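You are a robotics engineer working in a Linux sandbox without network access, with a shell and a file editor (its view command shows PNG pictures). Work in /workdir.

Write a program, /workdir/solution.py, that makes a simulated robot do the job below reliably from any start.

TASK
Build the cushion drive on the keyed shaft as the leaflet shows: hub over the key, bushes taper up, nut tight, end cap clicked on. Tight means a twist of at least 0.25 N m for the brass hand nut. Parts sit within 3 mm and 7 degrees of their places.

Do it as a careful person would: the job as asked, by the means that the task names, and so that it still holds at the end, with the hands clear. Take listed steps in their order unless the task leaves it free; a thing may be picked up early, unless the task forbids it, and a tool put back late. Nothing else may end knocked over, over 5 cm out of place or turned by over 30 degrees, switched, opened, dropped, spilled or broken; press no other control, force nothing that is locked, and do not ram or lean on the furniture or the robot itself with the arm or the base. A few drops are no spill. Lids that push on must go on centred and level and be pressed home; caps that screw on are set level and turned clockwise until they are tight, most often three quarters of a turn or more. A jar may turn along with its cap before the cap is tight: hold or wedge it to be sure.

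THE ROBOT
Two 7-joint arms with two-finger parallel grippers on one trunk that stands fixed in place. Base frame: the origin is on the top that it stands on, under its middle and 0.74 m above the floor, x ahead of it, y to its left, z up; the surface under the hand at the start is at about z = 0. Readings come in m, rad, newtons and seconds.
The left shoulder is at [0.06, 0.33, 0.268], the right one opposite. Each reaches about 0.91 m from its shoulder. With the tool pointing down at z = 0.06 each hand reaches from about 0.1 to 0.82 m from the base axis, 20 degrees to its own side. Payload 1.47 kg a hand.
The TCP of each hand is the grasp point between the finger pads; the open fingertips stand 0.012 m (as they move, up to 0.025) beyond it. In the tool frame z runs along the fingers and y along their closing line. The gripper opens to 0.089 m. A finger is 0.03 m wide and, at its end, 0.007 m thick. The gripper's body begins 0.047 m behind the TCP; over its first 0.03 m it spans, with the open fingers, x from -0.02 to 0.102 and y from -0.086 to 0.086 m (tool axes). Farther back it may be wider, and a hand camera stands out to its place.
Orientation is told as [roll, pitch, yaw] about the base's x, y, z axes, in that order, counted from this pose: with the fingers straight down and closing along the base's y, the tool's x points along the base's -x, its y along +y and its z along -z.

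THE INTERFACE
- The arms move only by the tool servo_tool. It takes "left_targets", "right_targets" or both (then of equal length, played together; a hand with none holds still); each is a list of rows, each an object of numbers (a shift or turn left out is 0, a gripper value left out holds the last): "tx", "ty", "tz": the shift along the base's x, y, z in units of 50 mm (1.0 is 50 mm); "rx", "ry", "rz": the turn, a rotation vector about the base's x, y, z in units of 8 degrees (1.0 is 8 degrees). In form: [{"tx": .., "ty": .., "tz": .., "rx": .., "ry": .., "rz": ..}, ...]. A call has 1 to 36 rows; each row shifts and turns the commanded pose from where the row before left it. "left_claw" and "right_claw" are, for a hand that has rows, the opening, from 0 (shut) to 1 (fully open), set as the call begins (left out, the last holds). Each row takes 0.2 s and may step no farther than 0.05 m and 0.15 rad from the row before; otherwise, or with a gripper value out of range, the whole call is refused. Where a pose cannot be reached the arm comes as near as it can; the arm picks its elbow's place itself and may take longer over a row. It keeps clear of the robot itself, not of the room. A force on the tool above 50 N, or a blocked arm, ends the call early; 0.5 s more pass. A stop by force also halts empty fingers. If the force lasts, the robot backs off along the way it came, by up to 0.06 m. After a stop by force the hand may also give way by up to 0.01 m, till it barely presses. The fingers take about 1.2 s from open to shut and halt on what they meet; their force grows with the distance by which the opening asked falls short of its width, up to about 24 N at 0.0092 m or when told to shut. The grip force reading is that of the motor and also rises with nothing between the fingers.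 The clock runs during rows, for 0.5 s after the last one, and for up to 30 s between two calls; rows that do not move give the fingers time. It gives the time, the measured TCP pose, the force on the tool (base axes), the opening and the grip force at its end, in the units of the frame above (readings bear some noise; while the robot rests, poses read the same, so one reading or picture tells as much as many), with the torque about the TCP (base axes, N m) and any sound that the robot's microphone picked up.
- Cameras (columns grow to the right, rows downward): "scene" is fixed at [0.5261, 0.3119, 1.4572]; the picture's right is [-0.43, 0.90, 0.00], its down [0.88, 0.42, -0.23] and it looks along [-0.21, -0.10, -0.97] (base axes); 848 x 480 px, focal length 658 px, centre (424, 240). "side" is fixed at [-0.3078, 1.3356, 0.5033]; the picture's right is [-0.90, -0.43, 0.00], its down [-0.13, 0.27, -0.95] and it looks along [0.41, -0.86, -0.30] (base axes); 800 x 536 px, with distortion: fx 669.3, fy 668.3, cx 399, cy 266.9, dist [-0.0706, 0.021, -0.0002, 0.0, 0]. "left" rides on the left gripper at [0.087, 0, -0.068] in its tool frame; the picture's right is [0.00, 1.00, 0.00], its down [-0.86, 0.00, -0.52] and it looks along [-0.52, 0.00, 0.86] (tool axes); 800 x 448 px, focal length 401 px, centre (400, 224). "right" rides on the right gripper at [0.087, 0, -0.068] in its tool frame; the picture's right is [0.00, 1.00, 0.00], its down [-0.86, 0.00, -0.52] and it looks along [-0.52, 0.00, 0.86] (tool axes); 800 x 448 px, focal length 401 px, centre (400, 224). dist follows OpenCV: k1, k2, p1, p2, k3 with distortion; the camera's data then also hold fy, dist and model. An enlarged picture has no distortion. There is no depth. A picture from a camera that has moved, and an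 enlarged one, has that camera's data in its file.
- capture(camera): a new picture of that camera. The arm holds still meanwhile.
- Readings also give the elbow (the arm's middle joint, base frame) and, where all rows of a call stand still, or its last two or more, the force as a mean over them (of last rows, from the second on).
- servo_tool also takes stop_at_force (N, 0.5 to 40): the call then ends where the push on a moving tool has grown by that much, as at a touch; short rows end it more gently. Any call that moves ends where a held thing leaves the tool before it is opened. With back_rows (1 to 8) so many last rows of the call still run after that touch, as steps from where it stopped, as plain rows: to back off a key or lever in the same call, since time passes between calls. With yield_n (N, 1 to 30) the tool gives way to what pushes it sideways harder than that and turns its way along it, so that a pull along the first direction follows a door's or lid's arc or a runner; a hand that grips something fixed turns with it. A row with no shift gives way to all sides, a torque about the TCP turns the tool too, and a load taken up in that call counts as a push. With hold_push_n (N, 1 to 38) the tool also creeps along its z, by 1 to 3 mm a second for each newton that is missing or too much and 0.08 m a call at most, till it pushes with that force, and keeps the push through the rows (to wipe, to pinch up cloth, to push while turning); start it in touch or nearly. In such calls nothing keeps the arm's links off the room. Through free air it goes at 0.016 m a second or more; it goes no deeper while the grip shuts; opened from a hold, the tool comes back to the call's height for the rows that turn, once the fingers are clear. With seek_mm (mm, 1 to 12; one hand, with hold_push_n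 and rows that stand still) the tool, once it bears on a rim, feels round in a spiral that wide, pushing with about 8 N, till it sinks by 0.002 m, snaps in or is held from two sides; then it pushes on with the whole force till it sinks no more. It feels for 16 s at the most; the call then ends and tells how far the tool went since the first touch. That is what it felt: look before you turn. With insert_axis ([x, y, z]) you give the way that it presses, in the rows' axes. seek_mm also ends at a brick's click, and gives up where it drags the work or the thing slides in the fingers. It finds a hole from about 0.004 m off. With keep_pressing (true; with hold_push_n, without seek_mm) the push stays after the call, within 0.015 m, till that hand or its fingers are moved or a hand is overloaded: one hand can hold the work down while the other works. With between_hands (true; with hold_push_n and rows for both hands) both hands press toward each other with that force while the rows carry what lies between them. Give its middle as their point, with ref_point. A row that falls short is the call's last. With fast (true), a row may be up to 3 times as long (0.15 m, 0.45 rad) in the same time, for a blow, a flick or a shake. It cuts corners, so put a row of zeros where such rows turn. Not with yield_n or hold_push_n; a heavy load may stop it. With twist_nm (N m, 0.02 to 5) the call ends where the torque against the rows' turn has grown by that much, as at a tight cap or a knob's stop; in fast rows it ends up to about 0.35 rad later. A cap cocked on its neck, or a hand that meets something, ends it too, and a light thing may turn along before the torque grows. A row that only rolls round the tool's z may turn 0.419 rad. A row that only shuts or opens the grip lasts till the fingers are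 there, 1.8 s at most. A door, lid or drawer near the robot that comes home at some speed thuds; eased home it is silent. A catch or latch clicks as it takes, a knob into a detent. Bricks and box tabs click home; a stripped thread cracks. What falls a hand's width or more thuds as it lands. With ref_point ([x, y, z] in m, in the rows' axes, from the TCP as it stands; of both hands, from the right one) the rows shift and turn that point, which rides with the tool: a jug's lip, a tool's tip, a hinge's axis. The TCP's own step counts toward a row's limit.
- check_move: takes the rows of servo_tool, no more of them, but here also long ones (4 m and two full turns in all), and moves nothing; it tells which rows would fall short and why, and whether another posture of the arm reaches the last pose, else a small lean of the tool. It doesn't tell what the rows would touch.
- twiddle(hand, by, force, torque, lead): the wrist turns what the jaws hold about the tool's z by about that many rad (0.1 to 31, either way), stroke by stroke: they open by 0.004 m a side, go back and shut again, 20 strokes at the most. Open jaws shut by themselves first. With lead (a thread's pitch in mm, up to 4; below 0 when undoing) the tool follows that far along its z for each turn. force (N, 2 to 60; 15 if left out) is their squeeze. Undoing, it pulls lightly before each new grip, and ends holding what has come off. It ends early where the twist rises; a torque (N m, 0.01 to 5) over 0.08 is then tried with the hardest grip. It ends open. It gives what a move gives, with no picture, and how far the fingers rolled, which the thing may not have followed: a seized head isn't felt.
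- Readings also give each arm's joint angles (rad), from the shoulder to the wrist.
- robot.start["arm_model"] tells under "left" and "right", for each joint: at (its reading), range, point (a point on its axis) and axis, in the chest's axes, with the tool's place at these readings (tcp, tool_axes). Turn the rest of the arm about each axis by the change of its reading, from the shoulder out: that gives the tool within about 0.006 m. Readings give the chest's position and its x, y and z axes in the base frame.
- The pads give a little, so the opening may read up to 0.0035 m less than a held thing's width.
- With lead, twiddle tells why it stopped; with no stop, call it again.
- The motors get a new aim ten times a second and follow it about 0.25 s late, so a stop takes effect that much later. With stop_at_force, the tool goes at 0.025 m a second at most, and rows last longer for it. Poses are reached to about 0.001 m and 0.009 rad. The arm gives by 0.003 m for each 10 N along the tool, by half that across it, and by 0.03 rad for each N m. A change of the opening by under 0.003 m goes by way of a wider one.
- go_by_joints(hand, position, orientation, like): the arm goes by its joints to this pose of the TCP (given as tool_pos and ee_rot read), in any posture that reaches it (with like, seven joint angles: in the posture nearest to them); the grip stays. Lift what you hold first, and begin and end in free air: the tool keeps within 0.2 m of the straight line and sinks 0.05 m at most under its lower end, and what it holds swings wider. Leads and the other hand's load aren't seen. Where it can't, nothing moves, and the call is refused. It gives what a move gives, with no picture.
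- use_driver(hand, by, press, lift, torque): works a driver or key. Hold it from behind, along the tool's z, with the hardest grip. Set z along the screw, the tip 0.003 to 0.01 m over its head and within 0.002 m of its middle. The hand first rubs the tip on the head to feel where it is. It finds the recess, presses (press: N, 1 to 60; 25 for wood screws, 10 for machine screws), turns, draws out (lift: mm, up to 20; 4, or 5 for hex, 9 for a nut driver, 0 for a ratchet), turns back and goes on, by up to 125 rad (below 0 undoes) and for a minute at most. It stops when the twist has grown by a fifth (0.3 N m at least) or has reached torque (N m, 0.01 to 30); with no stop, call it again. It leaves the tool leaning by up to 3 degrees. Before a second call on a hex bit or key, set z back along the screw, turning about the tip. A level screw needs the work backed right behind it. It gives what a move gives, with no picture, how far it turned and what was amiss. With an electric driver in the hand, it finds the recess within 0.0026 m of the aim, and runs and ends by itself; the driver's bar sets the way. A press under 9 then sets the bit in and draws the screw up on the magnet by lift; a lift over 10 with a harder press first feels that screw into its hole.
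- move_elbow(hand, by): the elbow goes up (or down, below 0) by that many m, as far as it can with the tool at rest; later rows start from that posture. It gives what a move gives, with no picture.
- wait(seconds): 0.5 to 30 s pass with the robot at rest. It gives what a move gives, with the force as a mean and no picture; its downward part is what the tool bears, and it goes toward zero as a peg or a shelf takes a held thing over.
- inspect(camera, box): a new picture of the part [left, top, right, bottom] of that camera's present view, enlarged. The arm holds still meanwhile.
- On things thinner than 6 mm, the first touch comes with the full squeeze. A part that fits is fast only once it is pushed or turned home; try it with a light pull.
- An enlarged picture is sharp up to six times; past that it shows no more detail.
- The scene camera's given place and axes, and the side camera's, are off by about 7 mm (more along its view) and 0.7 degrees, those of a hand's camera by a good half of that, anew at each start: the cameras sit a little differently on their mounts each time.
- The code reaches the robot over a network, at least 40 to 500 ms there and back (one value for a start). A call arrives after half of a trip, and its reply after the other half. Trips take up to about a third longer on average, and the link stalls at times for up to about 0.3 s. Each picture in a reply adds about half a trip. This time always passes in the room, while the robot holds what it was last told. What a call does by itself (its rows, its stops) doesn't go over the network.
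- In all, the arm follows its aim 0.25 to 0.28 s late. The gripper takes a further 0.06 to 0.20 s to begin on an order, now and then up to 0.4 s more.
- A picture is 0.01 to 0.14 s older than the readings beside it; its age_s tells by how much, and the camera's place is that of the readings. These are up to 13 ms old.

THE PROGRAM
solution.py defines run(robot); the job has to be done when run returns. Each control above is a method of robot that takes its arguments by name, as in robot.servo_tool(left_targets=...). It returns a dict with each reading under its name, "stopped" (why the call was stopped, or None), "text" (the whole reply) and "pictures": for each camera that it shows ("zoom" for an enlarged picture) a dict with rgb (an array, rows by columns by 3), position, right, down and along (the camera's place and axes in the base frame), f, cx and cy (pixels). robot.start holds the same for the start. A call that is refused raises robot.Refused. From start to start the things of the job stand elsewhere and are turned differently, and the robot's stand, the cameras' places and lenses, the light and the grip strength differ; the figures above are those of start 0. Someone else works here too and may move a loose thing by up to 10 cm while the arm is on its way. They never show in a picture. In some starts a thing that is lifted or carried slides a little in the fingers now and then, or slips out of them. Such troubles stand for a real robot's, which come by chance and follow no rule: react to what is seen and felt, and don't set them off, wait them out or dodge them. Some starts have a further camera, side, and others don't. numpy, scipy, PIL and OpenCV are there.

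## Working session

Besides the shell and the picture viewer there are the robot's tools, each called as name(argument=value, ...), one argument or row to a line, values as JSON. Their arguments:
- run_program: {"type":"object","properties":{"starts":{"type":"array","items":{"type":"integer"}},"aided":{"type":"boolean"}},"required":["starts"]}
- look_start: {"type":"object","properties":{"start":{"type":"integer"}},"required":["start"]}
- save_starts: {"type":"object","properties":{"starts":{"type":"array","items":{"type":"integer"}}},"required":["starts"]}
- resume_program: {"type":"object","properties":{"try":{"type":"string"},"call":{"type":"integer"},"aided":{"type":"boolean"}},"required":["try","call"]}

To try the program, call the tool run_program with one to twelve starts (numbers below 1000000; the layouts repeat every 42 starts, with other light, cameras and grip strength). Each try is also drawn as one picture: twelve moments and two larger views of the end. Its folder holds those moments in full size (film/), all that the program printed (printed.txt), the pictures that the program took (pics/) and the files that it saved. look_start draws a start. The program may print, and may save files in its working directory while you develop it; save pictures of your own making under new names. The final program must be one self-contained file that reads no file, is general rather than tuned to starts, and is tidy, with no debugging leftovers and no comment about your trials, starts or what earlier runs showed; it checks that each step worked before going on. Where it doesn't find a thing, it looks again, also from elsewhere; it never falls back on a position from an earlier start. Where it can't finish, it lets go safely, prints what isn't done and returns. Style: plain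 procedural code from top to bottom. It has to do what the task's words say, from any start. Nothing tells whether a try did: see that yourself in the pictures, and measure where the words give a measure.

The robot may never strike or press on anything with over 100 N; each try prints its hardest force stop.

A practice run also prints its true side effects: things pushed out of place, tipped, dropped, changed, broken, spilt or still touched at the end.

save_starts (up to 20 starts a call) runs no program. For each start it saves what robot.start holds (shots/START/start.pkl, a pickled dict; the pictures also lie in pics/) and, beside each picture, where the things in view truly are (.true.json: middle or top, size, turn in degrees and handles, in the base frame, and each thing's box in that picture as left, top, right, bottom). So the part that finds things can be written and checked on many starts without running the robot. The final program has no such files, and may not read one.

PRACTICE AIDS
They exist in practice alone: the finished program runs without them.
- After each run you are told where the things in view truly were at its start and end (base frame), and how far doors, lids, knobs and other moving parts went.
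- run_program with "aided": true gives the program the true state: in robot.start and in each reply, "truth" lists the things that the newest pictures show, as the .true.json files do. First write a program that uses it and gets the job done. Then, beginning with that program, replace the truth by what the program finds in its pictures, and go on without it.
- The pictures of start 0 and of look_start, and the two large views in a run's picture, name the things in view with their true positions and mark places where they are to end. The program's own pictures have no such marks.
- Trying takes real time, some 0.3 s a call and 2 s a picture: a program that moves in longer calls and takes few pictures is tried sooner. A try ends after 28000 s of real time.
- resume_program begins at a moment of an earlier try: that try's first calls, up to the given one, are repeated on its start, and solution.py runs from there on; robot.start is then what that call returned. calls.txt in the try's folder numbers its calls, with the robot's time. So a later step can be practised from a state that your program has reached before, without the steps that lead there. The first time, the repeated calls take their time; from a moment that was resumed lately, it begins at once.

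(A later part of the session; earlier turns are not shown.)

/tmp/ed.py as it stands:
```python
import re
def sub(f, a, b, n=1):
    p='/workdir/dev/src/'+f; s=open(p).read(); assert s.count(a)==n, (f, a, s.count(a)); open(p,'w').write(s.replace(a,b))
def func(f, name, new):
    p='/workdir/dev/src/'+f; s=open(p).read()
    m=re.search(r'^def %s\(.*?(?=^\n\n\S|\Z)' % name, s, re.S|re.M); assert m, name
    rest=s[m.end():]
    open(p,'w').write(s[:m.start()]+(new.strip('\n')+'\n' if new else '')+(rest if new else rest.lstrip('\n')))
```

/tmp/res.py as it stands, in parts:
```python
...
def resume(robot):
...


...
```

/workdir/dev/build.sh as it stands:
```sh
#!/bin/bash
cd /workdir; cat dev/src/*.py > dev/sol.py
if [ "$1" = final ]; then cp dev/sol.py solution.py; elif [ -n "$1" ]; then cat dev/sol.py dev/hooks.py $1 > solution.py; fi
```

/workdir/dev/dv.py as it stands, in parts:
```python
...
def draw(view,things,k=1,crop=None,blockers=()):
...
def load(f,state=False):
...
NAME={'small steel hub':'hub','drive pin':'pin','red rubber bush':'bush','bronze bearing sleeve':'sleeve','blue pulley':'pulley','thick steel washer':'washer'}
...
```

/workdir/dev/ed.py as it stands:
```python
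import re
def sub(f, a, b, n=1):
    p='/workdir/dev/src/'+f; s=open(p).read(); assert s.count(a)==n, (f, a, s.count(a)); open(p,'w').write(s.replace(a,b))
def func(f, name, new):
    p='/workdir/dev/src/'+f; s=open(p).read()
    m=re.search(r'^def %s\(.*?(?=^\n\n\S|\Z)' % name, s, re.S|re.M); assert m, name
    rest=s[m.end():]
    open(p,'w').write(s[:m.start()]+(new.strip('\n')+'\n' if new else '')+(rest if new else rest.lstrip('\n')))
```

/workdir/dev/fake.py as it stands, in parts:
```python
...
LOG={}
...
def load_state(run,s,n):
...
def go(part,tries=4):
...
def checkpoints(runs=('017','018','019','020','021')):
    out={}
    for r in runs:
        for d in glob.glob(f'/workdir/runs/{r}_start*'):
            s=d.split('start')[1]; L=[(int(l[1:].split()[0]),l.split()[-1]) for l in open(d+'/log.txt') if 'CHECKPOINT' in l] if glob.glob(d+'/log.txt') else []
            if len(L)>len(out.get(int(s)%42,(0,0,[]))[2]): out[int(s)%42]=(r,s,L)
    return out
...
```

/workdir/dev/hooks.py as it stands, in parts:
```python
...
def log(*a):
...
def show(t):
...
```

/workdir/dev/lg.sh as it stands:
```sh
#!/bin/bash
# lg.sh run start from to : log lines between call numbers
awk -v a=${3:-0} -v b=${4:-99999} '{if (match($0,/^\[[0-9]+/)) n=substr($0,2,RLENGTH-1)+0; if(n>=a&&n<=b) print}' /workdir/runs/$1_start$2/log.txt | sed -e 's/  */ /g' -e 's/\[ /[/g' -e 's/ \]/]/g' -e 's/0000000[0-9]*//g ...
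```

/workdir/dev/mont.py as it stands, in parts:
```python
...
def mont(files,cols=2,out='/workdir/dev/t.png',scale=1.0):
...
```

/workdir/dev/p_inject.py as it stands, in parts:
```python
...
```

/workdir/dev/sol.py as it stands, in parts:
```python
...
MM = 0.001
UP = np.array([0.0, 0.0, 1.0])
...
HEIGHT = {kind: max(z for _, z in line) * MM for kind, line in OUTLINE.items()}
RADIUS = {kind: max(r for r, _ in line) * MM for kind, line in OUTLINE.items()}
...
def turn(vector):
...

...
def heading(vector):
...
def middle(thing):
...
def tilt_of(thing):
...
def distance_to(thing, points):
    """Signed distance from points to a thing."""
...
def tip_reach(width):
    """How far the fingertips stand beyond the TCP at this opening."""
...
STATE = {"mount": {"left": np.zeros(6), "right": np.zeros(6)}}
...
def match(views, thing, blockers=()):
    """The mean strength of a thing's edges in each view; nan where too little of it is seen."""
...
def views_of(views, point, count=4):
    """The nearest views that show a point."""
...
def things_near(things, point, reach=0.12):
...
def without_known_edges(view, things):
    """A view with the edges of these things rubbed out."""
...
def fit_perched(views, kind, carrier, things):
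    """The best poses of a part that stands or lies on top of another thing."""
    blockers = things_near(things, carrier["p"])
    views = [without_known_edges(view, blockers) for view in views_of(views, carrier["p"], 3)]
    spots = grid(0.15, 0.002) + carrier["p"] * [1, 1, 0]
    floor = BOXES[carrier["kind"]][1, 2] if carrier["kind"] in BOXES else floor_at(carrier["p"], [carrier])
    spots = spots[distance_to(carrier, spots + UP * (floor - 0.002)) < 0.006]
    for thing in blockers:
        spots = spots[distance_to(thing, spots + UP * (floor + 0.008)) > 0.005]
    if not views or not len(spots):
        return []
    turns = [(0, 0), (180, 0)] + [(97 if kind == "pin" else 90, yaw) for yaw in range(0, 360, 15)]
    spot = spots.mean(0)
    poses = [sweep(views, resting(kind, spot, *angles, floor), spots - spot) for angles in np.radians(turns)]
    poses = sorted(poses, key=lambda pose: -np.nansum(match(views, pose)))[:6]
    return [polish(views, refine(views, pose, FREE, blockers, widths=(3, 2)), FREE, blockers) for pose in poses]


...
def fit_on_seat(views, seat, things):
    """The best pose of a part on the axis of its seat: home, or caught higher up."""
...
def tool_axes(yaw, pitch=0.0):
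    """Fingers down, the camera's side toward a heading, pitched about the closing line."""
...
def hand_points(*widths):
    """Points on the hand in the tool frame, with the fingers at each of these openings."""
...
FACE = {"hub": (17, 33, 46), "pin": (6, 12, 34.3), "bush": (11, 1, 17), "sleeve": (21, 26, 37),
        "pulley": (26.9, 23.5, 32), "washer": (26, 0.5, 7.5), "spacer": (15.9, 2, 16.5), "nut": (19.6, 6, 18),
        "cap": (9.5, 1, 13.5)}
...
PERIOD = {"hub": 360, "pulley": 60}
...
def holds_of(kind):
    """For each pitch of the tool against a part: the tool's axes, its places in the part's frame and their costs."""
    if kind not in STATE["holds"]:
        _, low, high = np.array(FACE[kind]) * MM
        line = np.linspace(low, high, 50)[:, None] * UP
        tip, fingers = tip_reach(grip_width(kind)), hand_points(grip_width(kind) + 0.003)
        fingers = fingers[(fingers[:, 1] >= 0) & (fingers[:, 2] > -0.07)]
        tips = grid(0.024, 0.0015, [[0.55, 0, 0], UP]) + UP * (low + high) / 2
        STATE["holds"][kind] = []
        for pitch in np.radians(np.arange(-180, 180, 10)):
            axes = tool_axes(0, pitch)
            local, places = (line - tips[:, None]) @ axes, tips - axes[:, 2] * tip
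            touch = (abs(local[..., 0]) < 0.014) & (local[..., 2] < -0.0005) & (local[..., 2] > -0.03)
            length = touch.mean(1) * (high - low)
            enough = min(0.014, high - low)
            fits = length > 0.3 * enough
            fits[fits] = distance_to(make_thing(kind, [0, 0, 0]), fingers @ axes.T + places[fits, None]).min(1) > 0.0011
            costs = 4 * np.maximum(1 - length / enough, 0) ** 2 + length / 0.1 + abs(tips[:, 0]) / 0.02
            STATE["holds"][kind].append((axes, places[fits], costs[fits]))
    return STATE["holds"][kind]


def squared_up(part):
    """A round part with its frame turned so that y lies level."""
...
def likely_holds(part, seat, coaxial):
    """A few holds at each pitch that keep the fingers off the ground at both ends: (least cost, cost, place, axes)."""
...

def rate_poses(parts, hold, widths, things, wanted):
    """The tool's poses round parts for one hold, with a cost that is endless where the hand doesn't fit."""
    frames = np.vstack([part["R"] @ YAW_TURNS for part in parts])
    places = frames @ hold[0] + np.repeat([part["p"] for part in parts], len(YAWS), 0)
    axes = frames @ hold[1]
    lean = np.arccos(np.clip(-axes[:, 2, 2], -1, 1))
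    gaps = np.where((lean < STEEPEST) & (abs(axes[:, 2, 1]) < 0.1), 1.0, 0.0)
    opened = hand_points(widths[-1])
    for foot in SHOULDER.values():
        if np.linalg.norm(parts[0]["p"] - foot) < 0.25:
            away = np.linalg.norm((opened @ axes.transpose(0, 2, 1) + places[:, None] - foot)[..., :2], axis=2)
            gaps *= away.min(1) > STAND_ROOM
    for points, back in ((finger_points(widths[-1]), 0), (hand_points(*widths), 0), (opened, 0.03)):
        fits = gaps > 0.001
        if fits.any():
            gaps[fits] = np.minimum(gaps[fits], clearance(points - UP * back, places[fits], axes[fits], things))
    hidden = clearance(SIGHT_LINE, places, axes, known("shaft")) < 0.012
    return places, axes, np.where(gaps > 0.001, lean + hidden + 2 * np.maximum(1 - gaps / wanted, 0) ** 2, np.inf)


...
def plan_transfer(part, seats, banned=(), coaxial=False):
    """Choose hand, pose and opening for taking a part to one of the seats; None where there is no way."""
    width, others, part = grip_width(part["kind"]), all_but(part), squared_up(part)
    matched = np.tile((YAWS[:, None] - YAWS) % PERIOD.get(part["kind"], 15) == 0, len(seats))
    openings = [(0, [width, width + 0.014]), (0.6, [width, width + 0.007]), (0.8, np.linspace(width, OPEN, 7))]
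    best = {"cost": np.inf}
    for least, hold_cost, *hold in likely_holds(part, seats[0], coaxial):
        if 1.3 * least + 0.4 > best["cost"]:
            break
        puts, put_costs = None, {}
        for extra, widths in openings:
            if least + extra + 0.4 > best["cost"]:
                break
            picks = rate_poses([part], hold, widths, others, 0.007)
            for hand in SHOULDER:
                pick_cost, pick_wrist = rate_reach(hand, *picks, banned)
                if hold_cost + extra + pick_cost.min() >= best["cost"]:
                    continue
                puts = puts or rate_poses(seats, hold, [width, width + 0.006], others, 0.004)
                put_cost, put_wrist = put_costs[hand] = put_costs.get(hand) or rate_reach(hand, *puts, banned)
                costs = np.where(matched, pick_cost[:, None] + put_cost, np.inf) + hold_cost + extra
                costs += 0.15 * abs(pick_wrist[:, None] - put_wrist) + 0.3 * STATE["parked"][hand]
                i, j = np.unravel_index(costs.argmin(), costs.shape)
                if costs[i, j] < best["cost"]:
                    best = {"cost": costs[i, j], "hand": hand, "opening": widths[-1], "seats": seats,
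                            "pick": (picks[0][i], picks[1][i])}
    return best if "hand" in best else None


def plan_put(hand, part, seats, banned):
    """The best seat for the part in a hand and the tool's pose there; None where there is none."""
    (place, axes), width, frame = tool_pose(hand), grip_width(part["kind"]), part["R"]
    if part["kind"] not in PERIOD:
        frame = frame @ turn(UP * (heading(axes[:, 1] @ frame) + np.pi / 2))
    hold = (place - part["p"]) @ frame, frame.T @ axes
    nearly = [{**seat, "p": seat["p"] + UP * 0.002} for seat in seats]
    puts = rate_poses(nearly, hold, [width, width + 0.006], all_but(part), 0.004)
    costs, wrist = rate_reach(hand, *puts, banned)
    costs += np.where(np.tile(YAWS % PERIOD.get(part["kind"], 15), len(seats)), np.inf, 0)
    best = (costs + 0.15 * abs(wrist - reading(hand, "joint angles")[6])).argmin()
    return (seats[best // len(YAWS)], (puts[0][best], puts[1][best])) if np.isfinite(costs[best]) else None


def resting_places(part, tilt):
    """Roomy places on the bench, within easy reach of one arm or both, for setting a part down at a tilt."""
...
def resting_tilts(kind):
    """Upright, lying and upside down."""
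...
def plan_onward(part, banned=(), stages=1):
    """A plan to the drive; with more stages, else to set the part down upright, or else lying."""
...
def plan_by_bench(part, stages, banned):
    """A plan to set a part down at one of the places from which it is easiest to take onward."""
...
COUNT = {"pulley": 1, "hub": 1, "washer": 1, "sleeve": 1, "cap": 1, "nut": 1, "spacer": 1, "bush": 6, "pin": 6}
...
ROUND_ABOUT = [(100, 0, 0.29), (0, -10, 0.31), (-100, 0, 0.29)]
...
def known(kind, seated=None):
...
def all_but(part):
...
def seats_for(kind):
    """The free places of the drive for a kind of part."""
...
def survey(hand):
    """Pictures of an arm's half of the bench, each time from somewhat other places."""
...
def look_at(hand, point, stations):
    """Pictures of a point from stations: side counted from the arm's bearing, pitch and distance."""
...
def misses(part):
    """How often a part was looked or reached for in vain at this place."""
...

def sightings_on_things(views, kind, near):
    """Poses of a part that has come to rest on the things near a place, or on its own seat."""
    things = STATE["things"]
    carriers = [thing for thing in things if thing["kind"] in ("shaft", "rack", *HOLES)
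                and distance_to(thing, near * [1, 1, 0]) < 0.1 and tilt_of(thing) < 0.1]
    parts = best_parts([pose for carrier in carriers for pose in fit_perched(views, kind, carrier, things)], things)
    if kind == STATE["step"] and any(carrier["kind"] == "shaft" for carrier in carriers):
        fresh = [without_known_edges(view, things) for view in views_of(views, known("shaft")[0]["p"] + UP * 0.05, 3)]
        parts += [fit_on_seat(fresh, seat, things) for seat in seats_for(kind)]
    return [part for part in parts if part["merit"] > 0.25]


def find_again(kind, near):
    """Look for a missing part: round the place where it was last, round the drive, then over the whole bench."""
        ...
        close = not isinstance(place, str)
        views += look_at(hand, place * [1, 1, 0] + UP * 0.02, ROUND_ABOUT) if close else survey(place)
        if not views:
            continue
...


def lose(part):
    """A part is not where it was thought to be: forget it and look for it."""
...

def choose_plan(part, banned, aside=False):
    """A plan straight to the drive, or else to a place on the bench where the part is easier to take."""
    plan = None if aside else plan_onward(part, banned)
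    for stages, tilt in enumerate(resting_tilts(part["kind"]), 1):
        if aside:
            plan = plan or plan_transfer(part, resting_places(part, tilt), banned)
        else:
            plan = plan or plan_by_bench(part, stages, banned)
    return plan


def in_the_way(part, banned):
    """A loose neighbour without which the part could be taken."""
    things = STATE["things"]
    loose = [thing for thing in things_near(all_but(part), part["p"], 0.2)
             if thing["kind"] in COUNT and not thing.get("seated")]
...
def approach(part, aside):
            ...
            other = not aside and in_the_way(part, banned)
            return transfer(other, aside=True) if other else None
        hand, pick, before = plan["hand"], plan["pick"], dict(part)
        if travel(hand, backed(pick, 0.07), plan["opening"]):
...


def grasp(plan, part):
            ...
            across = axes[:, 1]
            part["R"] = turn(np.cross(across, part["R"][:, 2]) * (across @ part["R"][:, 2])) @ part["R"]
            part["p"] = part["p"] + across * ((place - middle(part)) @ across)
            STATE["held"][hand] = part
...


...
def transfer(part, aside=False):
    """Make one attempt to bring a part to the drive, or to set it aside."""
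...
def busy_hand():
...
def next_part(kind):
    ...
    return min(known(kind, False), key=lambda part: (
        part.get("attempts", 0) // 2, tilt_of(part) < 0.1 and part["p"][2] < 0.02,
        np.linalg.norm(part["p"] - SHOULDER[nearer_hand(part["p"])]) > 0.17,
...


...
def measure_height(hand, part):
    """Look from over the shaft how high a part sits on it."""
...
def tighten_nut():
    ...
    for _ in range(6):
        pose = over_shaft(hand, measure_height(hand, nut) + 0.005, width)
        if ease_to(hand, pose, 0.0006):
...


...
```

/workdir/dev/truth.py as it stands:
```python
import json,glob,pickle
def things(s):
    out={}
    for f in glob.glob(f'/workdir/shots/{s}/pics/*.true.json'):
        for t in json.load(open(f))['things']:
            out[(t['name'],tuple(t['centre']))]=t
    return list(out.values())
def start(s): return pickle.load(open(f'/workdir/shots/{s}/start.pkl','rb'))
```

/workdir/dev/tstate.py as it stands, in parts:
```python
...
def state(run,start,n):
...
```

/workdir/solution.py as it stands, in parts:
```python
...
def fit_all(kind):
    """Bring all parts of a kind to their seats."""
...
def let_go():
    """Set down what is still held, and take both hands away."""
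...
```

```bash
cd /workdir/dev; python3 - <<'E'
from tstate import *
ims=[]
for s,n,vs,kind in (('70',447,(373,376,379),'bush'),('43',534,(528,531,534),'spacer')):
    state('021',s,n); part=known(kind,False)[0]; print(show(part),show(known('shaft')[0]))
    for v in vs:
        try: ims.append(draw(load(f'/workdir/runs/021_start{s}/v{v:04d}.pkl'),[part],2,130))
        except Exception as e: print(e)
mont(ims,3,scale=1)
E
```

```text
bush [325.5  39.7  11. ] tilt 90.0 hd -75 yaw 105.1 m 0.63 shaft [249.7  -0.6   0. ] tilt 0.0 hd 6 yaw 180.0 m 1.42
spacer [365.3  74.9  31.9] tilt 90.0 hd 179 yaw 179.7 m 0.53 shaft [300.2  50.5  -0. ] tilt 0.0 hd -87 yaw -180.0 m 1.57
```

View /workdir/dev/t.png

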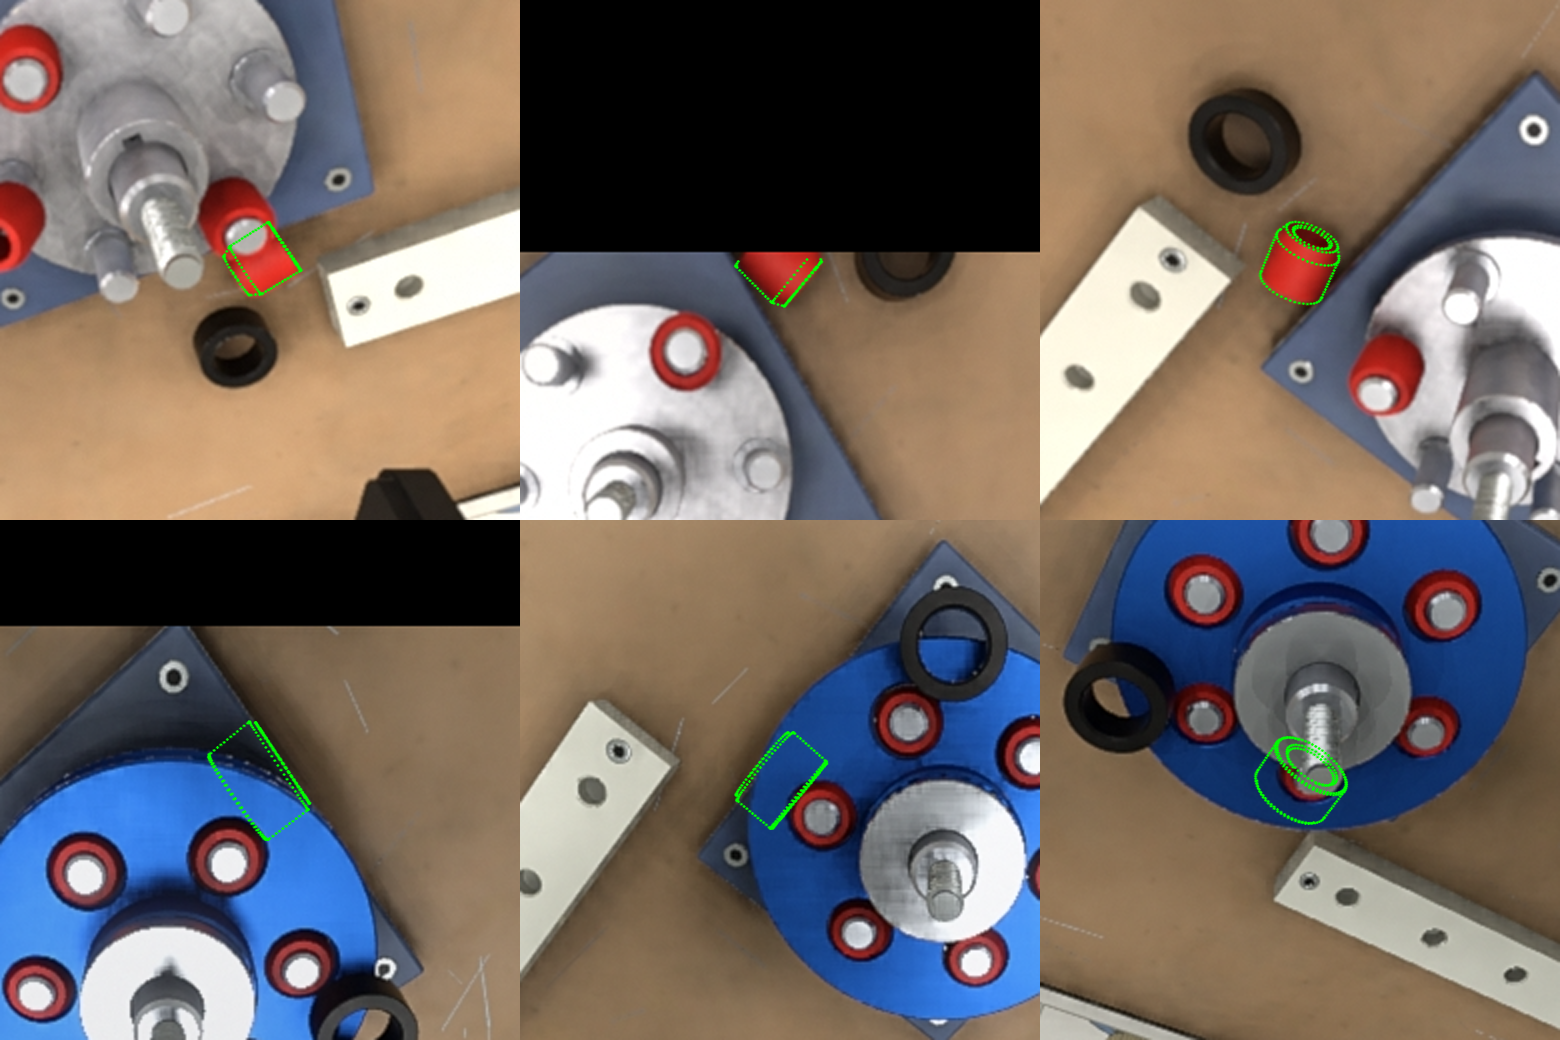

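```bash
cd /workdir/dev; grep -n "grip_width" src/*.py hooks.py p_inject.py fake.py | cut -c1-170
```

```text
src/50_plan.py:25:def grip_width(kind):
src/50_plan.py:34:        tip, fingers = tip_reach(grip_width(kind)), hand_points(grip_width(kind) + 0.003)
src/50_plan.py:63:    holds, pad = [], corners(*finger_boxes(grip_width(part["kind"]))[0])
src/50_plan.py:129:    width, others, part = grip_width(part["kind"]), all_but(part), squared_up(part)
src/50_plan.py:158:    (place, axes), width, frame = tool_pose(hand), grip_width(part["kind"]), part["R"]
src/70_handle.py:15:    return -0.005 < reading(hand, "width") - grip_width(part["kind"]) < 0.002
src/70_handle.py:101:    points = np.vstack([hand_points(grip_width(part["kind"])), skin])
src/70_handle.py:172:    widths = grip_width(part["kind"]) + np.array([0.006, 0.010, 0.014, 0.020])
src/70_handle.py:312:    hand, nut, width = busy_hand(), known("nut")[0], grip_width("nut")
p_inject.py:16:    _move2(hand, poses[n:n + 3] or [STATE["aim"][hand]], speed=0.15, width=grip_width(part["kind"]) + 0.012)
fake.py:13:        set_reading(hand,tool_pose(hand),reading(hand,'joint angles'),width if width>0 else grip_width(LOG['part']['kind']))
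```

```bash
cd /workdir/dev; cat > e2.py <<'E'
from ed import *
func('50_plan.py','grip_width','''
def grip_width(part):
    return HEIGHT[part["kind"]] if part.get("endwise") else 2 * FACE[part["kind"]][0] * MM
''')
sub('50_plan.py','''        tip, fingers = tip_reach(grip_width(kind)), hand_points(grip_width(kind) + 0.003)
''','''        tip, fingers = tip_reach(2 * radius), hand_points(2 * radius + 0.003)
''')
sub('50_plan.py','        _, low, high = np.array(FACE[kind]) * MM','        radius, low, high = np.array(FACE[kind]) * MM')
sub('50_plan.py','grip_width(part["kind"])','grip_width(part)',3)
sub('70_handle.py','grip_width(part["kind"])','grip_width(part)',3)
sub('70_handle.py','''    hand, nut, width = busy_hand(), known("nut")[0], grip_width("nut")
''','''    hand, nut = busy_hand(), known("nut")[0]
''')
sub('70_handle.py','measure_height(hand, nut) + 0.005, width)','measure_height(hand, nut) + 0.005, grip_width(nut))')
sub('50_plan.py','''def rate_poses(''','''def end_holds(part):
    """Holds across the two ends of a lying part, in the same form."""
    holds, depth = [], min(RADIUS[part["kind"]] - 0.004, 0.008)
    for aside in (0, -0.005, 0.005, -0.009, 0.009):
        for side in (-np.pi / 2, np.pi / 2):
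            axes, cost = tool_axes(heading(part["R"][:, 2]) + side), abs(aside) / 0.02
            place = middle(part) + axes @ [aside, 0, depth - tip_reach(grip_width(part))]
            holds.append((cost, cost, (place - part["p"]) @ part["R"], part["R"].T @ axes))
    return holds


def rate_poses(''')
sub('50_plan.py','''    for least, hold_cost, *hold in likely_holds(part, seats[0], coaxial):
''','''    for least, hold_cost, *hold in end_holds(part) if part.get("endwise") else likely_holds(part, seats[0], coaxial):
''')
sub('50_plan.py','''    if part["kind"] not in PERIOD:
        frame =''','''    if part["kind"] not in PERIOD and not part.get("endwise"):
        frame =''')
func('70_handle.py','choose_plan','''
def choose_plan(part, banned, aside=False):
    """A plan straight to the drive, or else to a place on the bench where the part is easier to take."""
    part["endwise"], tilts = False, resting_tilts(part["kind"])
    plan = None if aside else plan_onward(part, banned)
    for stages, tilt in enumerate(tilts, 1):
        if aside:
            plan = plan or plan_transfer(part, resting_places(part, tilt), banned)
        else:
            plan = plan or plan_by_bench(part, stages, banned)
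    if plan is None and abs(tilt_of(part) - tilts[1]) < 0.2:
        part["endwise"] = True
        plan = plan_transfer(part, resting_places(part, tilts[1]), banned)
    return plan
''')
sub('70_handle.py','''            part["R"] = turn(np.cross(across, part["R"][:, 2]) * (across @ part["R"][:, 2])) @ part["R"]
''','''            if not part["endwise"]:
                part["R"] = turn(np.cross(across, part["R"][:, 2]) * (across @ part["R"][:, 2])) @ part["R"]
''')
sub('70_handle.py','''            return transfer(other, aside=True) if other else None
''','''            return transfer(other, aside=True) if other else lose(part)
''')
sub('70_handle.py','''part.get("attempts", 0) // 2, tilt_of''','''(part.get("attempts", 0) + misses(part)) // 2, tilt_of''')
sub('60_job.py','''        views += look_at(hand, place * [1, 1, 0] + UP * 0.02, ROUND_ABOUT) if close else survey(place)
''','''        taken = look_at(hand, place * [1, 1, 0] + UP * 0.02, ROUND_ABOUT) if close else survey(place)
        views += [without_known_edges(view, things) for view in taken]
''')
sub('60_job.py','''        fresh = [without_known_edges(view, things) for view in views_of(views, known("shaft")[0]["p"] + UP * 0.05, 3)]
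        parts += [fit_on_seat(fresh, seat, things) for seat in seats_for(kind)]
''','''        nearest = views_of(views, known("shaft")[0]["p"] + UP * 0.05, 3)
        parts += [fit_on_seat(nearest, seat, things) for seat in seats_for(kind)]
''')
sub('30_find.py','''    blockers = things_near(things, carrier["p"])
    views = [without_known_edges(view, blockers) for view in views_of(views, carrier["p"], 3)]
''','''    blockers, views = things_near(things, carrier["p"]), views_of(views, carrier["p"], 3)
''')
E
python3 e2.py; sed -i 's/grip_width(part\["kind"\])/grip_width(part)/' p_inject.py; sed -i "s/grip_width(LOG\['part'\]\['kind'\])/grip_width(LOG['part'])/" fake.py; ./build.sh; python3 lint.py sol.py x
cat > t70.py <<'E'
from fake import *
load_state('021','70',447); part=known('bush',False)[0]
for i in range(3):
    LOG.clear(); print(go(part,1),show(part),part['endwise'])
    if part.get('seated'): break
E
python3 t70.py
cat > tfind.py <<'E'
"""replay find_again on saved views"""
from tstate import *
import sol,re
def cases(runs):
    for r in runs:
        for d in sorted(glob.glob(f'/workdir/runs/{r}_start*')):
            if not glob.glob(d+'/log.txt'): continue
            looks=[]
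            for l in open(d+'/log.txt'):
                m=re.match(r'\[(\d+) ',l)
                if not m: continue
                if '] look ' in l: looks.append(int(m[1]))
                elif '<find_again' in l: yield r,d.split('start')[1],looks,l; looks=[]
                elif '] <' in l and 'sightings_on' not in l or 'CHECKPOINT' in l: looks=[]
class Out(Exception): pass
for r,s,looks,l in cases(sys.argv[1].split(',')):
    if not looks or len(sys.argv)>2 and s not in sys.argv[2:]: continue
    state(r,s,looks[0]); 
    STATE.update(pickle.load(open(f'/workdir/runs/{r}_start{s}/v{looks[0]:04d}.pkl','rb'))[4])
    V=[load(f'/workdir/runs/{r}_start{s}/v{n:04d}.pkl') for n in looks]; truthl=V[-1]['truth'] or []
    kinds=[k for k in COUNT if len(known(k))<COUNT[k]]
    if not kinds or not STATE['misses']: continue
    kind=kinds[0]; n0=len(STATE['things']); used=[0]
    def take(n):
        if used[0]>=len(V): raise Out
        used[0]+=n; return V[used[0]-n:used[0]]
    sol.look_at=lambda *a: take(3); sol.survey=lambda *a: take(7)
    t0=time.process_time()
    try: sol.find_again(kind,STATE['misses'][-1])
    except Out: pass
    new=STATE['things'][n0:]; off=''
    if new:
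        c=[x for v in V for x in v['truth'] or [] if NAME.get(x['name'])==kind]
        if c: off=round(min(np.linalg.norm(x['centre']-middle(new[0])) for x in c)*1000,1)
    old=re.findall(r"'([^']*)'",l); old=re.sub(r' +',' ',old[-1]) if old else None
    print(r,s,looks[0],f'{used[0]}/{len(V)}',f'{time.process_time()-t0:.0f}s',re.sub(r' +',' ',str(new and show(new[0]))),new and new[0].get('seated'),'err',off,'| old m',old and old.split()[-1],flush=True)
E
timeout 550 python3 tfind.py 021,020,019,018,017
```

```text
unused ['distance_table', 'fixed_edges', 'run']
long [] 1744 lines
FAIL t 8 n 1 lost True bush [325.5  39.7  11. ] tilt 90.0 hd -75 yaw 105.1 m 0.63 True
FAIL t 7 n 1 lost True bush [325.5  39.7  11. ] tilt 90.0 hd -75 yaw 105.1 m 0.63 True
FAIL t 7 n 1 lost True bush [325.5  39.7  11. ] tilt 90.0 hd -75 yaw 105.1 m 0.63 True
021 43 81 3/3 3s hub [419.3 150.2 14.5] tilt 0.0 hd 135 yaw -102.1 m 0.57 None err 0.4 | old m 0.59
021 43 347 3/3 2s bush [513.8 47.1 11. ] tilt 90.0 hd 144 yaw 137.6 m 0.61 None err 0.5 | old m 0.61
021 43 424 3/3 2s sleeve [359.3 186.9 -0. ] tilt 0.0 hd -151 yaw -0.0 m 0.67 None err 0.4 | old m 0.67
021 43 528 3/3 26s spacer [339.8 0.5 57.2] tilt 0.2 hd 2 yaw 0.0 m 0.61 None err  | old m 0.53
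021 44 79 3/3 2s hub [67.8 43. -0. ] tilt 0.0 hd -126 yaw 113.5 m 0.68 None err 0.3 | old m 0.69
021 45 195 3/3 14s pin [357.4 281.8 10.3] tilt 97.0 hd 62 yaw -117.8 m 0.43 None err 0.8 | old m 0.43
021 45 397 3/3 9s bush [268. 161.6 48.8] tilt 97.7 hd -72 yaw 114.7 m 0.46 None err 1.4 | old m 0.46
021 49 100 3/3 41s hub [299.9 -50.5 27.7] tilt 0.0 hd -29 yaw -179.6 m 0.64 True err 0.5 | old m None
021 49 304 3/3 13s bush [312.4 -81.1 38.4] tilt 10.5 hd 32 yaw -0.4 m 0.53 None err 0.7 | old m 0.53
021 49 354 3/3 16s bush [262.9 -72.2 61.3] tilt 16.0 hd -49 yaw 1.0 m 0.53 False err 2.5 | old m 0.53
021 63 73 3/3 1s hub [-29.7 184.3 -0. ] tilt 0.0 hd 152 yaw 33.9 m 0.71 None err 0.5 | old m 0.71
021 70 106 3/3 15s pin [347.3 171.5 15. ] tilt 0.4 hd 65 yaw 0.0 m 0.54 None err 0.8 | old m 0.54
021 70 270 3/3 3s bush [325.6 39.7 11. ] tilt 90.0 hd -75 yaw 104.8 m 0.62 None err 0.9 | old m 0.63
021 70 329 3/3 16s bush [285.2 21.6 39.5] tilt 0.0 hd 128 yaw 0.0 m 0.57 True err 1.1 | old m 0.63
021 70 373 3/3 17s bush [251.5 -42.8 59.2] tilt 13.9 hd -115 yaw -1.2 m 0.64 False err 1.3 | old m 0.64
021 77 82 3/3 38s hub [301. 50.5 27.7] tilt 0.0 hd 167 yaw -179.3 m 0.65 True err 1.1 | old m None
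021 77 150 3/20 1s pin [330.6 139.7 -0. ] tilt 0.0 hd 19 yaw -0.0 m 0.67 None err 1.0 | old m 0.32
021 77 328 3/3 16s bush [319.4 27.7 37.8] tilt 12.3 hd -168 yaw -0.3 m 0.63 None err 1.7 | old m 0.63
020 54 413 3/3 2s pulley [265.6 -62.7 -0. ] tilt 0.0 hd -160 yaw 32.6 m 0.79 None err 0.7 | old m 0.79
020 64 80 3/3 1s hub [316.9 145.7 0. ] tilt 0.0 hd -94 yaw -37.7 m 0.66 None err 1.3 | old m 0.66
020 64 101 3/3 2s hub [316.6 138.7 0. ] tilt 0.0 hd -26 yaw -44.1 m 0.63 None err 0.8 | old m 0.63
020 73 271 3/3 13s pin [413.3 -85.5 10.3] tilt 97.0 hd -94 yaw 85.7 m 0.43 None err 0.9 | old m 0.43
020 73 553 3/3 1s nut [185.6 -96. -0. ] tilt 0.0 hd 95 yaw 0.0 m 0.77 None err  | old m 0.77
020 80 80 3/3 2s hub [276.4 220. -0. ] tilt 0.0 hd 78 yaw 61.6 m 0.64 None err 0.7 | old m 0.64
017 42 131 3/3 5s pin [217.6 557.7 10.3] tilt 97.0 hd -2 yaw 177.8 m 0.36 None err 0.8 | old m 0.36
017 42 152 3/3 10s pin [303.1 429.1 10.3] tilt 97.0 hd 24 yaw -156.2 m 0.36 None err 0.8 | old m 0.36
017 42 256 3/3 13s pin [460.9 112.7 10.3] tilt 97.0 hd 51 yaw -129.1 m 0.39 None err 0.6 | old m 0.39
017 49 192 3/3 1s pin [488.9 323.9 0. ] tilt 0.0 hd 68 yaw -0.0 m 0.64 None err 1.1 | old m 0.64
017 49 357 3/3 2s bush [387.8 482.8 11. ] tilt 90.0 hd -19 yaw 149.9 m 0.57 None err 3.8 | old m 0.57
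017 49 467 3/3 1s bush [390.8 424.4 11. ] tilt 90.0 hd -45 yaw 136.2 m 0.62 None err 0.8 | old m 0.62
017 53 258 3/3 10s pin [291.8 98.8 10.3] tilt 97.0 hd -120 yaw 59.8 m 0.37 None err 0.4 | old m 0.37
017 62 190 3/3 1s pin [128.2 6.4 -0. ] tilt 0.0 hd -93 yaw -0.0 m 0.69 None err 0.5 | old m 0.69
017 73 122 3/3 1s nut [502.7 1.7 -0. ] tilt 0.0 hd -100 yaw -0.0 m 0.78 None err  | old m 0.78
017 73 233 3/3 5s pin [266.7 287.2 10.3] tilt 97.0 hd 107 yaw -72.5 m 0.38 None err 1.1 | old m 0.38
017 73 461 3/3 7s pin [ 450.2 -139.2 10.3] tilt 97.0 hd -31 yaw 149.2 m 0.43 None err 0.8 | old m 0.43
```

```bash
cd /workdir/dev; cat > t70.py <<'E'
from fake import *
load_state('021','70',447); part=known('bush',False)[0]; part['endwise']=True
sq=squared_up(part); w=grip_width(part); others=all_but(part)
for t in others:
    d=distance_to(t,middle(part)[None])[0]
    if d<.04: print(t['kind'],round(d,4),t['p'])
for least,c,*hold in end_holds(sq):
    P,A,costs=rate_poses([sq],hold,[w,w+.007],others,.007)
    out=[]
    for i in (0,1,23):
        pts=hand_points(w,w+.007)@A[i].T+P[i]
        t=min(others,key=lambda t:distance_to(t,pts).min()); out.append(f"{t['kind']} {distance_to(t,pts).min()*1000:.1f} z {pts[:,2].min()*1000:.1f} at {((pts[distance_to(t,pts).argmin()]-P[i])@A[i]*1000).round()}")
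    print(round(c,2),np.isfinite(costs).sum(),out)
E
python3 t70.py
```

```text
shaft 0.0136 [ 0.2497 -0.0006  0.    ]
rack 0.0254 [0.3598 0.1995 0.    ]
hub 0.0355 [ 0.2498 -0.0003  0.0277]
spacer 0.0258 [ 0.3651  0.01   -0.    ]
0.0 0 ['shaft -6.4 z 4.0 at [15. 21. 20.]', 'shaft -5.8 z 0.4 at [15. 21. 15.]', 'shaft -7.6 z 0.4 at [15. 21. 25.]']
0.0 0 ['shaft -6.4 z 4.0 at [-15. -21.  20.]', 'shaft -6.0 z 0.4 at [-58.   7. -80.]', 'shaft -7.6 z 0.4 at [-15. -21.  25.]']
0.25 0 ['shaft -3.8 z 4.0 at [ 85. -14. -60.]', 'shaft -3.8 z 1.7 at [ 74. -14. -60.]', 'shaft -2.9 z -0.9 at [15. 21. 25.]']
0.25 0 ['shaft -7.0 z 4.0 at [-15. -17.  20.]', 'shaft -7.3 z -0.9 at [-15. -17.  15.]', 'shaft -7.6 z 1.7 at [-10. -21.  25.]']
0.25 0 ['shaft -7.0 z 4.0 at [15. 17. 20.]', 'shaft -7.3 z -0.9 at [15. 17. 15.]', 'shaft -7.6 z 1.7 at [10. 21. 25.]']
0.25 0 ['spacer -2.8 z 4.0 at [15. 21. 15.]', 'shaft -2.5 z 1.7 at [-58.   7. -80.]', 'shaft -2.9 z -0.9 at [-15. -21.  25.]']
0.45 0 ['rack -4.2 z 4.0 at [-15.  21.  20.]', 'shaft -4.5 z 2.7 at [ 74. -14. -60.]', 'rack -4.2 z -2.0 at [-15.  21.  15.]']
0.45 0 ['shaft -7.0 z 4.0 at [-15. -17.  20.]', 'shaft -7.9 z -2.0 at [-15. -14.  15.]', 'shaft -6.8 z 2.7 at [-10. -17.  25.]']
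0.45 0 ['shaft -7.0 z 4.0 at [15. 17. 20.]', 'shaft -7.9 z -2.0 at [15. 14. 15.]', 'shaft -6.8 z 2.7 at [10. 17. 25.]']
0.45 0 ['rack -4.2 z 4.0 at [ 15. -21.  20.]', 'rack -3.8 z 2.7 at [ 15. -21.  25.]', 'rack -4.2 z -2.0 at [ 15. -21.  15.]']
```

```bash
cd /workdir/dev; cat > e3.py <<'E'
from ed import *
func('50_plan.py','end_holds','''
def end_holds(part):
    """Holds across the two ends of a lying part, deep ones and shallow ones, in the same form."""
    holds, radius = [], RADIUS[part["kind"]]
    for depth in (min(radius - 0.004, 0.008), -0.58 * radius):
        for aside in np.arange(-0.009, 0.01, 0.002):
            for yaw in np.radians([90, 82, 98, -90, -82, -98]):
                axes = tool_axes(heading(part["R"][:, 2]) + yaw)
                place = middle(part) + axes @ [aside, 0, depth - tip_reach(grip_width(part))]
                cost = abs(aside) / 0.02 + 3 * abs(np.cos(yaw)) + 3 * (depth < 0)
                holds.append((cost, cost, (place - part["p"]) @ part["R"], part["R"].T @ axes))
    return sorted(holds, key=lambda hold: hold[0])
''')
E
python3 e3.py; ./build.sh; cat > t70.py <<'E'
from fake import *
load_state('021','70',447); part=known('bush',False)[0]
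_cp=sol.choose_plan
def cp(p,*a):
    r=_cp(p,*a); print('  plan',p['kind'],r and (round(r['cost'],2),r['pick'][0],r['opening']),p['endwise']); return r
sol.choose_plan=cp
for i in range(4):
    LOG.clear(); print(go(part,1),show(part),part['endwise'])
    if part.get('seated'): break
E
python3 t70.py
```

```text
  plan bush (np.float64(4.68), array([0.3314, 0.0304, 0.0426]), 0.035) True
FAIL t 15 n 1 tway 1.1 gap ((0.0035), 'spacer', 0.2) len 0.088 bush [360.  -29.5  11. ] tilt 90.0 hd -90 yaw -90.0 m 0.40 True
  plan bush (np.float64(4.97), array([ 0.36  , -0.0571,  0.0284]), 0.036) False
ok  t 4 n 1 tway 1.3 gap ((0.0028), 'hub', 0.01) len 0.43 bush [213.6  20.2  39.5] tilt 0.0 hd 0 yaw 0.0 m 0.40 False
```

```bash
cd /workdir/dev; cat mkres.py; ls p_*.py; cat p_res*.py 2>/dev/null | head -40
```

```text
#!/usr/bin/env python3
"""mkres.py prog.py RUN:START:N ... : dev solution whose run() can restore any of these checkpoints (picked by clock)"""
import sys,pickle,zlib,base64,subprocess,re
blobs={}
for a in sys.argv[2:]:
    run,start,n=a.split(':'); d=f'/workdir/runs/{run}_start{start}'
    import glob,os
    f=f'{d}/s{int(n):04d}.pkl'
    if os.path.exists(f): st=pickle.load(open(f,'rb'))
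    else: st=pickle.load(open(f'{d}/v{int(n):04d}.pkl','rb'))[4]
    st['arm_model']=pickle.load(open(f'/workdir/shots/{int(start)%42}/start.pkl','rb'))['arm_model']
    t=[float(l.split()[1]) for l in open(d+'/calls.txt') if l.split()[0]==n][0]
    blobs[t]=(base64.b64encode(zlib.compress(pickle.dumps(st))).decode(),int(n))
src=open(sys.argv[1]).read()
open('/tmp/res.py','w').write(f"\n\nBLOBS = {blobs!r}\ndef resume(robot):\n    t = robot.start.get('clock') or list(BLOBS)[0]\n    restore(robot, *BLOBS[min(BLOBS, key=lambda c: abs(c - t))])\n"+src)
subprocess.run(['/workdir/dev/build.sh','/tmp/res.py'])
p_cap1.py
p_first.py
p_inject.py
p_none.py
p_nut1.py
p_nut2.py
p_park.py
p_probe.py
p_survey.py
p_wob.py
```

```bash
cd /workdir/dev; cat > p_res.py <<'E'
STOP_AFTER = {"hub": "hub", "bush": "bush", "spacer": "spacer", "pin": "pin"}
def run(robot):
    resume(robot)
    kind = STATE["step"]
    try:
        fit_all(kind); print("done", kind)
    except RuntimeError as e:
        print("FAILED", e)
    let_go()
E
python3 mkres.py p_res.py 021:44:85 021:63:79 021:70:447 021:43:534; tail -c 600 ../solution.py
```

```text
0hM4/Y4OajHL4IKN317XigzBWvtsxEOFchUHHWV4S+XSTik8DnKKCRySifLFJZAcMsN/tK68kRfE1tvJDj0eJ0NrWCGOZyVWtpmtsR0bzq4HfF7BIQsEyc1TxBR379daAuGryHQrC5bpQ0L5fl+WGz35835NDXHU+VQUbHRZhir98NBgdvm8qY7FY+v8HlJTiwQ==', 534)}
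def resume(robot):
    t = robot.start.get('clock') or list(BLOBS)[0]
    restore(robot, *BLOBS[min(BLOBS, key=lambda c: abs(c - t))])
STOP_AFTER = {"hub": "hub", "bush": "bush", "spacer": "spacer", "pin": "pin"}
def run(robot):
    resume(robot)
    kind = STATE["step"]
    try:
        fit_all(kind); print("done", kind)
    except RuntimeError as e:
        print("FAILED", e)
    let_go()
```

resume_program(
  try="021_start44",
  call=85,
  aided=true,
)

```text
start 44: the program ran to its end; ended at 231 s after 48 calls; force stops 0; side effects: none; picture: runs/023_start44/film.png
truly, at the start (base frame, m): small steel hub middle [0.147, 0.064, 0.023], turned -154.0 degrees; drive pin middle [0.094, 0.192, 0.018], turned 43.0 degrees; red rubber bush middle [0.442, -0.106, 0.011], turned 67.0 degrees; drive pin middle [0.16, 0.219, 0.018], turned 164.0 degrees; red rubber bush middle [0.439, -0.158, 0.011], turned -20.0 degrees; drive pin middle [0.313, 0.316, 0.018], turned -107.0 degrees; red rubber bush middle [0.469, -0.207, 0.011], turned 87.0 degrees; drive pin middle [0.346, 0.109, 0.018], turned 18.0 degrees; red rubber bush middle [0.467, -0.255, 0.011], turned -60.0 degrees; drive pin middle [0.333, -0.13, 0.019], turned -26.0 degrees; red rubber bush middle [0.481, -0.32, 0.011], turned -14.0 degrees; drive pin middle [0.401, -0.226, 0.018], turned -177.0 degrees; red rubber bush middle [0.272, -0.341, 0.011], turned -86.0 degrees; bronze bearing sleeve middle [0.378, 0.329, 0.019], turned -176.0 degrees; blue pulley middle [0.128, -0.167, 0.016], turned -69.0 degrees; thick steel washer middle [0.325, -0.169, 0.004], turned -151.0 degrees
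truly, at the end (base frame, m): small steel hub middle [0.3, -0.05, 0.051], turned -90.0 degrees; drive pin middle [0.094, 0.192, 0.018], turned 43.0 degrees; red rubber bush middle [0.442, -0.106, 0.011], turned 67.0 degrees; drive pin middle [0.16, 0.219, 0.018], turned 164.0 degrees; red rubber bush middle [0.439, -0.158, 0.011], turned -20.0 degrees; drive pin middle [0.313, 0.316, 0.018], turned -107.0 degrees; red rubber bush middle [0.469, -0.207, 0.011], turned 87.0 degrees; drive pin middle [0.346, 0.109, 0.018], turned 18.0 degrees; red rubber bush middle [0.467, -0.255, 0.011], turned -60.0 degrees; drive pin middle [0.333, -0.13, 0.019], turned -26.0 degrees; red rubber bush middle [0.481, -0.32, 0.011], turned -14.0 degrees; drive pin middle [0.401, -0.226, 0.018], turned -177.0 degrees; red rubber bush middle [0.272, -0.341, 0.011], turned -86.0 degrees; bronze bearing sleeve middle [0.378, 0.329, 0.019], turned -176.0 degrees; blue pulley middle [0.128, -0.167, 0.016], turned -69.0 degrees; thick steel washer middle [0.325, -0.169, 0.004], turned -151.0 degrees
done hub
```

resume_program(
  try="021_start63",
  call=79,
  aided=true,
)

```text
start 63: the program ran to its end; ended at 260 s after 67 calls; force stops 0; side effects: none; picture: runs/024_start63/film.png
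truly, at the start (base frame, m): small steel hub middle [0.059, 0.169, 0.023], turned 126.0 degrees; drive pin middle [0.395, 0.507, 0.018], turned -45.0 degrees; red rubber bush middle [0.203, 0.091, 0.011], turned 142.0 degrees; drive pin middle [0.407, 0.434, 0.018], turned -71.0 degrees; red rubber bush middle [0.454, -0.028, 0.011], turned 6.0 degrees; drive pin middle [0.421, 0.582, 0.018], turned -86.0 degrees; red rubber bush middle [0.074, 0.057, 0.011], turned -141.0 degrees; drive pin middle [0.2, 0.313, 0.018], turned -31.0 degrees; red rubber bush middle [0.463, 0.196, 0.011], turned 97.0 degrees; drive pin middle [0.31, 0.536, 0.008], turned -79.0 degrees; red rubber bush middle [0.275, 0.349, 0.011], turned -150.0 degrees; drive pin middle [0.406, 0.124, 0.018], turned -114.0 degrees; red rubber bush middle [0.474, -0.078, 0.011], turned 67.0 degrees; bronze bearing sleeve middle [0.249, 0.548, 0.019], turned -3.0 degrees; blue pulley middle [0.278, -0.012, 0.016], turned -87.0 degrees; thick steel washer middle [0.427, -0.177, 0.004], turned -135.0 degrees
truly, at the end (base frame, m): small steel hub middle [0.25, 0.2, 0.051], turned -90.0 degrees; drive pin middle [0.395, 0.507, 0.018], turned -45.0 degrees; red rubber bush middle [0.203, 0.091, 0.011], turned 142.0 degrees; drive pin middle [0.407, 0.434, 0.018], turned -71.0 degrees; red rubber bush middle [0.454, -0.028, 0.011], turned 6.0 degrees; drive pin middle [0.421, 0.582, 0.018], turned -86.0 degrees; red rubber bush middle [0.074, 0.057, 0.011], turned -141.0 degrees; drive pin middle [0.2, 0.313, 0.018], turned -31.0 degrees; red rubber bush middle [0.463, 0.196, 0.011], turned 97.0 degrees; drive pin middle [0.31, 0.536, 0.008], turned -79.0 degrees; red rubber bush middle [0.275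, 0.349, 0.011], turned -150.0 degrees; drive pin middle [0.406, 0.124, 0.018], turned -114.0 degrees; red rubber bush middle [0.474, -0.078, 0.011], turned 67.0 degrees; bronze bearing sleeve middle [0.249, 0.548, 0.019], turned -3.0 degrees; blue pulley middle [0.278, -0.012, 0.016], turned -87.0 degrees; thick steel washer middle [0.427, -0.177, 0.004], turned -135.0 degrees
done hub
```

```bash
cd /workdir/dev; python3 odd.py 023; python3 odd.py 024; W=170 ./lg.sh 023 44 | grep -E "choose|SHORT|inspect|measure_held|insert|speed': 0.15"; python3 - <<'E'
import truth
print({t['name'] for s in range(3) for t in truth.things(s)})
E
```

```text
== 44 seeks {}
   hub [95 168] <plan_put> None
   hub [98 176] <measure_held> False shift(tool) [2.28 -0.02 2.96] turn [0.3 9.9 0.3] hub [162.5 35.6 24.7] t 9.8 hd 122 yaw 44.7 m 0.47 | tr [0.5 0.1 0.4] t 10 yaw 134.0
== 63 seeks {}
   hub [85 158] <inspect_part> False hub [-29.7 184.3 -0.] t 0.0 hd 152 yaw 33.9 m 0.71 moved [0. 0. 0.] | tr [88.7 -15.3 -0.2] t 0 yaw 126.0
   hub [96 174] <find_again> ['hub [59.4 169.1 -0.] t 0.0 hd 166 yaw 36.3 m 0.63']
   hub [117 207] <find_again> ['hub [-29.7 184.3 0.] t 0.0 hd 80 yaw 34.0 m 0.71']
[86 153] <choose_plan 2.0s> hub left cost 1.56 open 0.048 lean 20 pick [0.0761 0.0442 0.0549] to drive
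[90 162] <inspect_part 0.9s> True hub [68.2 43. -0.] tilt 0.0 hd -73 yaw 113.4 m 0.59 moved [0.4 0. 0.] | true off [-0.2 0. -0.2] tilt 0 yaw -157.0
[96 175] move left [0.164 0.033 0.082] ok err [-0.4 -0.4 -0.2] [4. -2. 3.] F [-0.5 -0.4 -5.3] w 0.0342 {'speed': 0.15} 
[98 176] <measure_held 0.6s> False shift(tool) [2.28 -0.02 2.96] turn [0.3 9.9 0.3] hub [162.5 35.6 24.7] tilt 9.8 hd 122 yaw 44.7 m 0.47 | true off [0.5 0.1 0.4] tilt 10
[99 181] move left [0.167 0.029 0.084] ok err [-1.1 -0.9 -0.3] [-0. -2. -2.] F [0.8 -0.2 -6.3] w 0.0342 {'speed': 0.15} 
[101 182] <measure_held 0.6s> True shift(tool) [0.51 -0.21 0.] turn [0. -0. 0.] hub [159.5 38.9 27.5] tilt 0.2 hd -170 yaw 44.8 m 0.54 | true off [-0.4 0.2 0.3] tilt 1 ya
[105 187] move left [0.166 0.029 0.054] SHORT err [0.2 -0.1 2.6] [2. -2. -3.] F [-0.3 0.7 -7.1] w 0.0342 {'saf': 8} 
[105 187] <insert 0.0s> True off seat [0.5 0.2 -0.2]
[107 190] <choose_plan 0.3s> hub left cost 0.83 open 0.048 lean 0 pick [0.16 0.04 0.0594] to drive
[112 195] <inspect_part 0.8s> True hub [160.3 39.4 0.] tilt 0.0 hd -134 yaw 44.1 m 0.57 moved [0.3 -0.6 0.] | true off [-0.3 -0.4 -0.3] tilt 0 yaw 134.0
[118 209] move left [0.299 -0.05 0.202] ok err [0.2 0.8 -0.5] [-1. -2. 2.] F [0.6 -0.2 -7.1] w 0.0341 {'speed': 0.15} 
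[120 210] <measure_held 0.6s> True shift(tool) [1.07 -0.07 0.] turn [-0. 0. 0.] hub [300.5 -48. 142.1] tilt 0.1 hd 150 yaw -179.8 m 0.65 | true off [-0.4 -1.1 -0.4] tilt 
[126 220] move left [0.298 -0.051 0.084] SHORT err [0.8 0. 3.8] [-1. -2. 2.] F [0.9 -0.7 -6.4] w 0.0341 {'saf': 8} 
[126 220] <insert 0.0s> True off seat [0.3 0.1 0.3]
{'small steel hub', 'drive pin', 'blue pulley', 'bronze bearing sleeve', 'thick steel washer', 'red rubber bush'}
```

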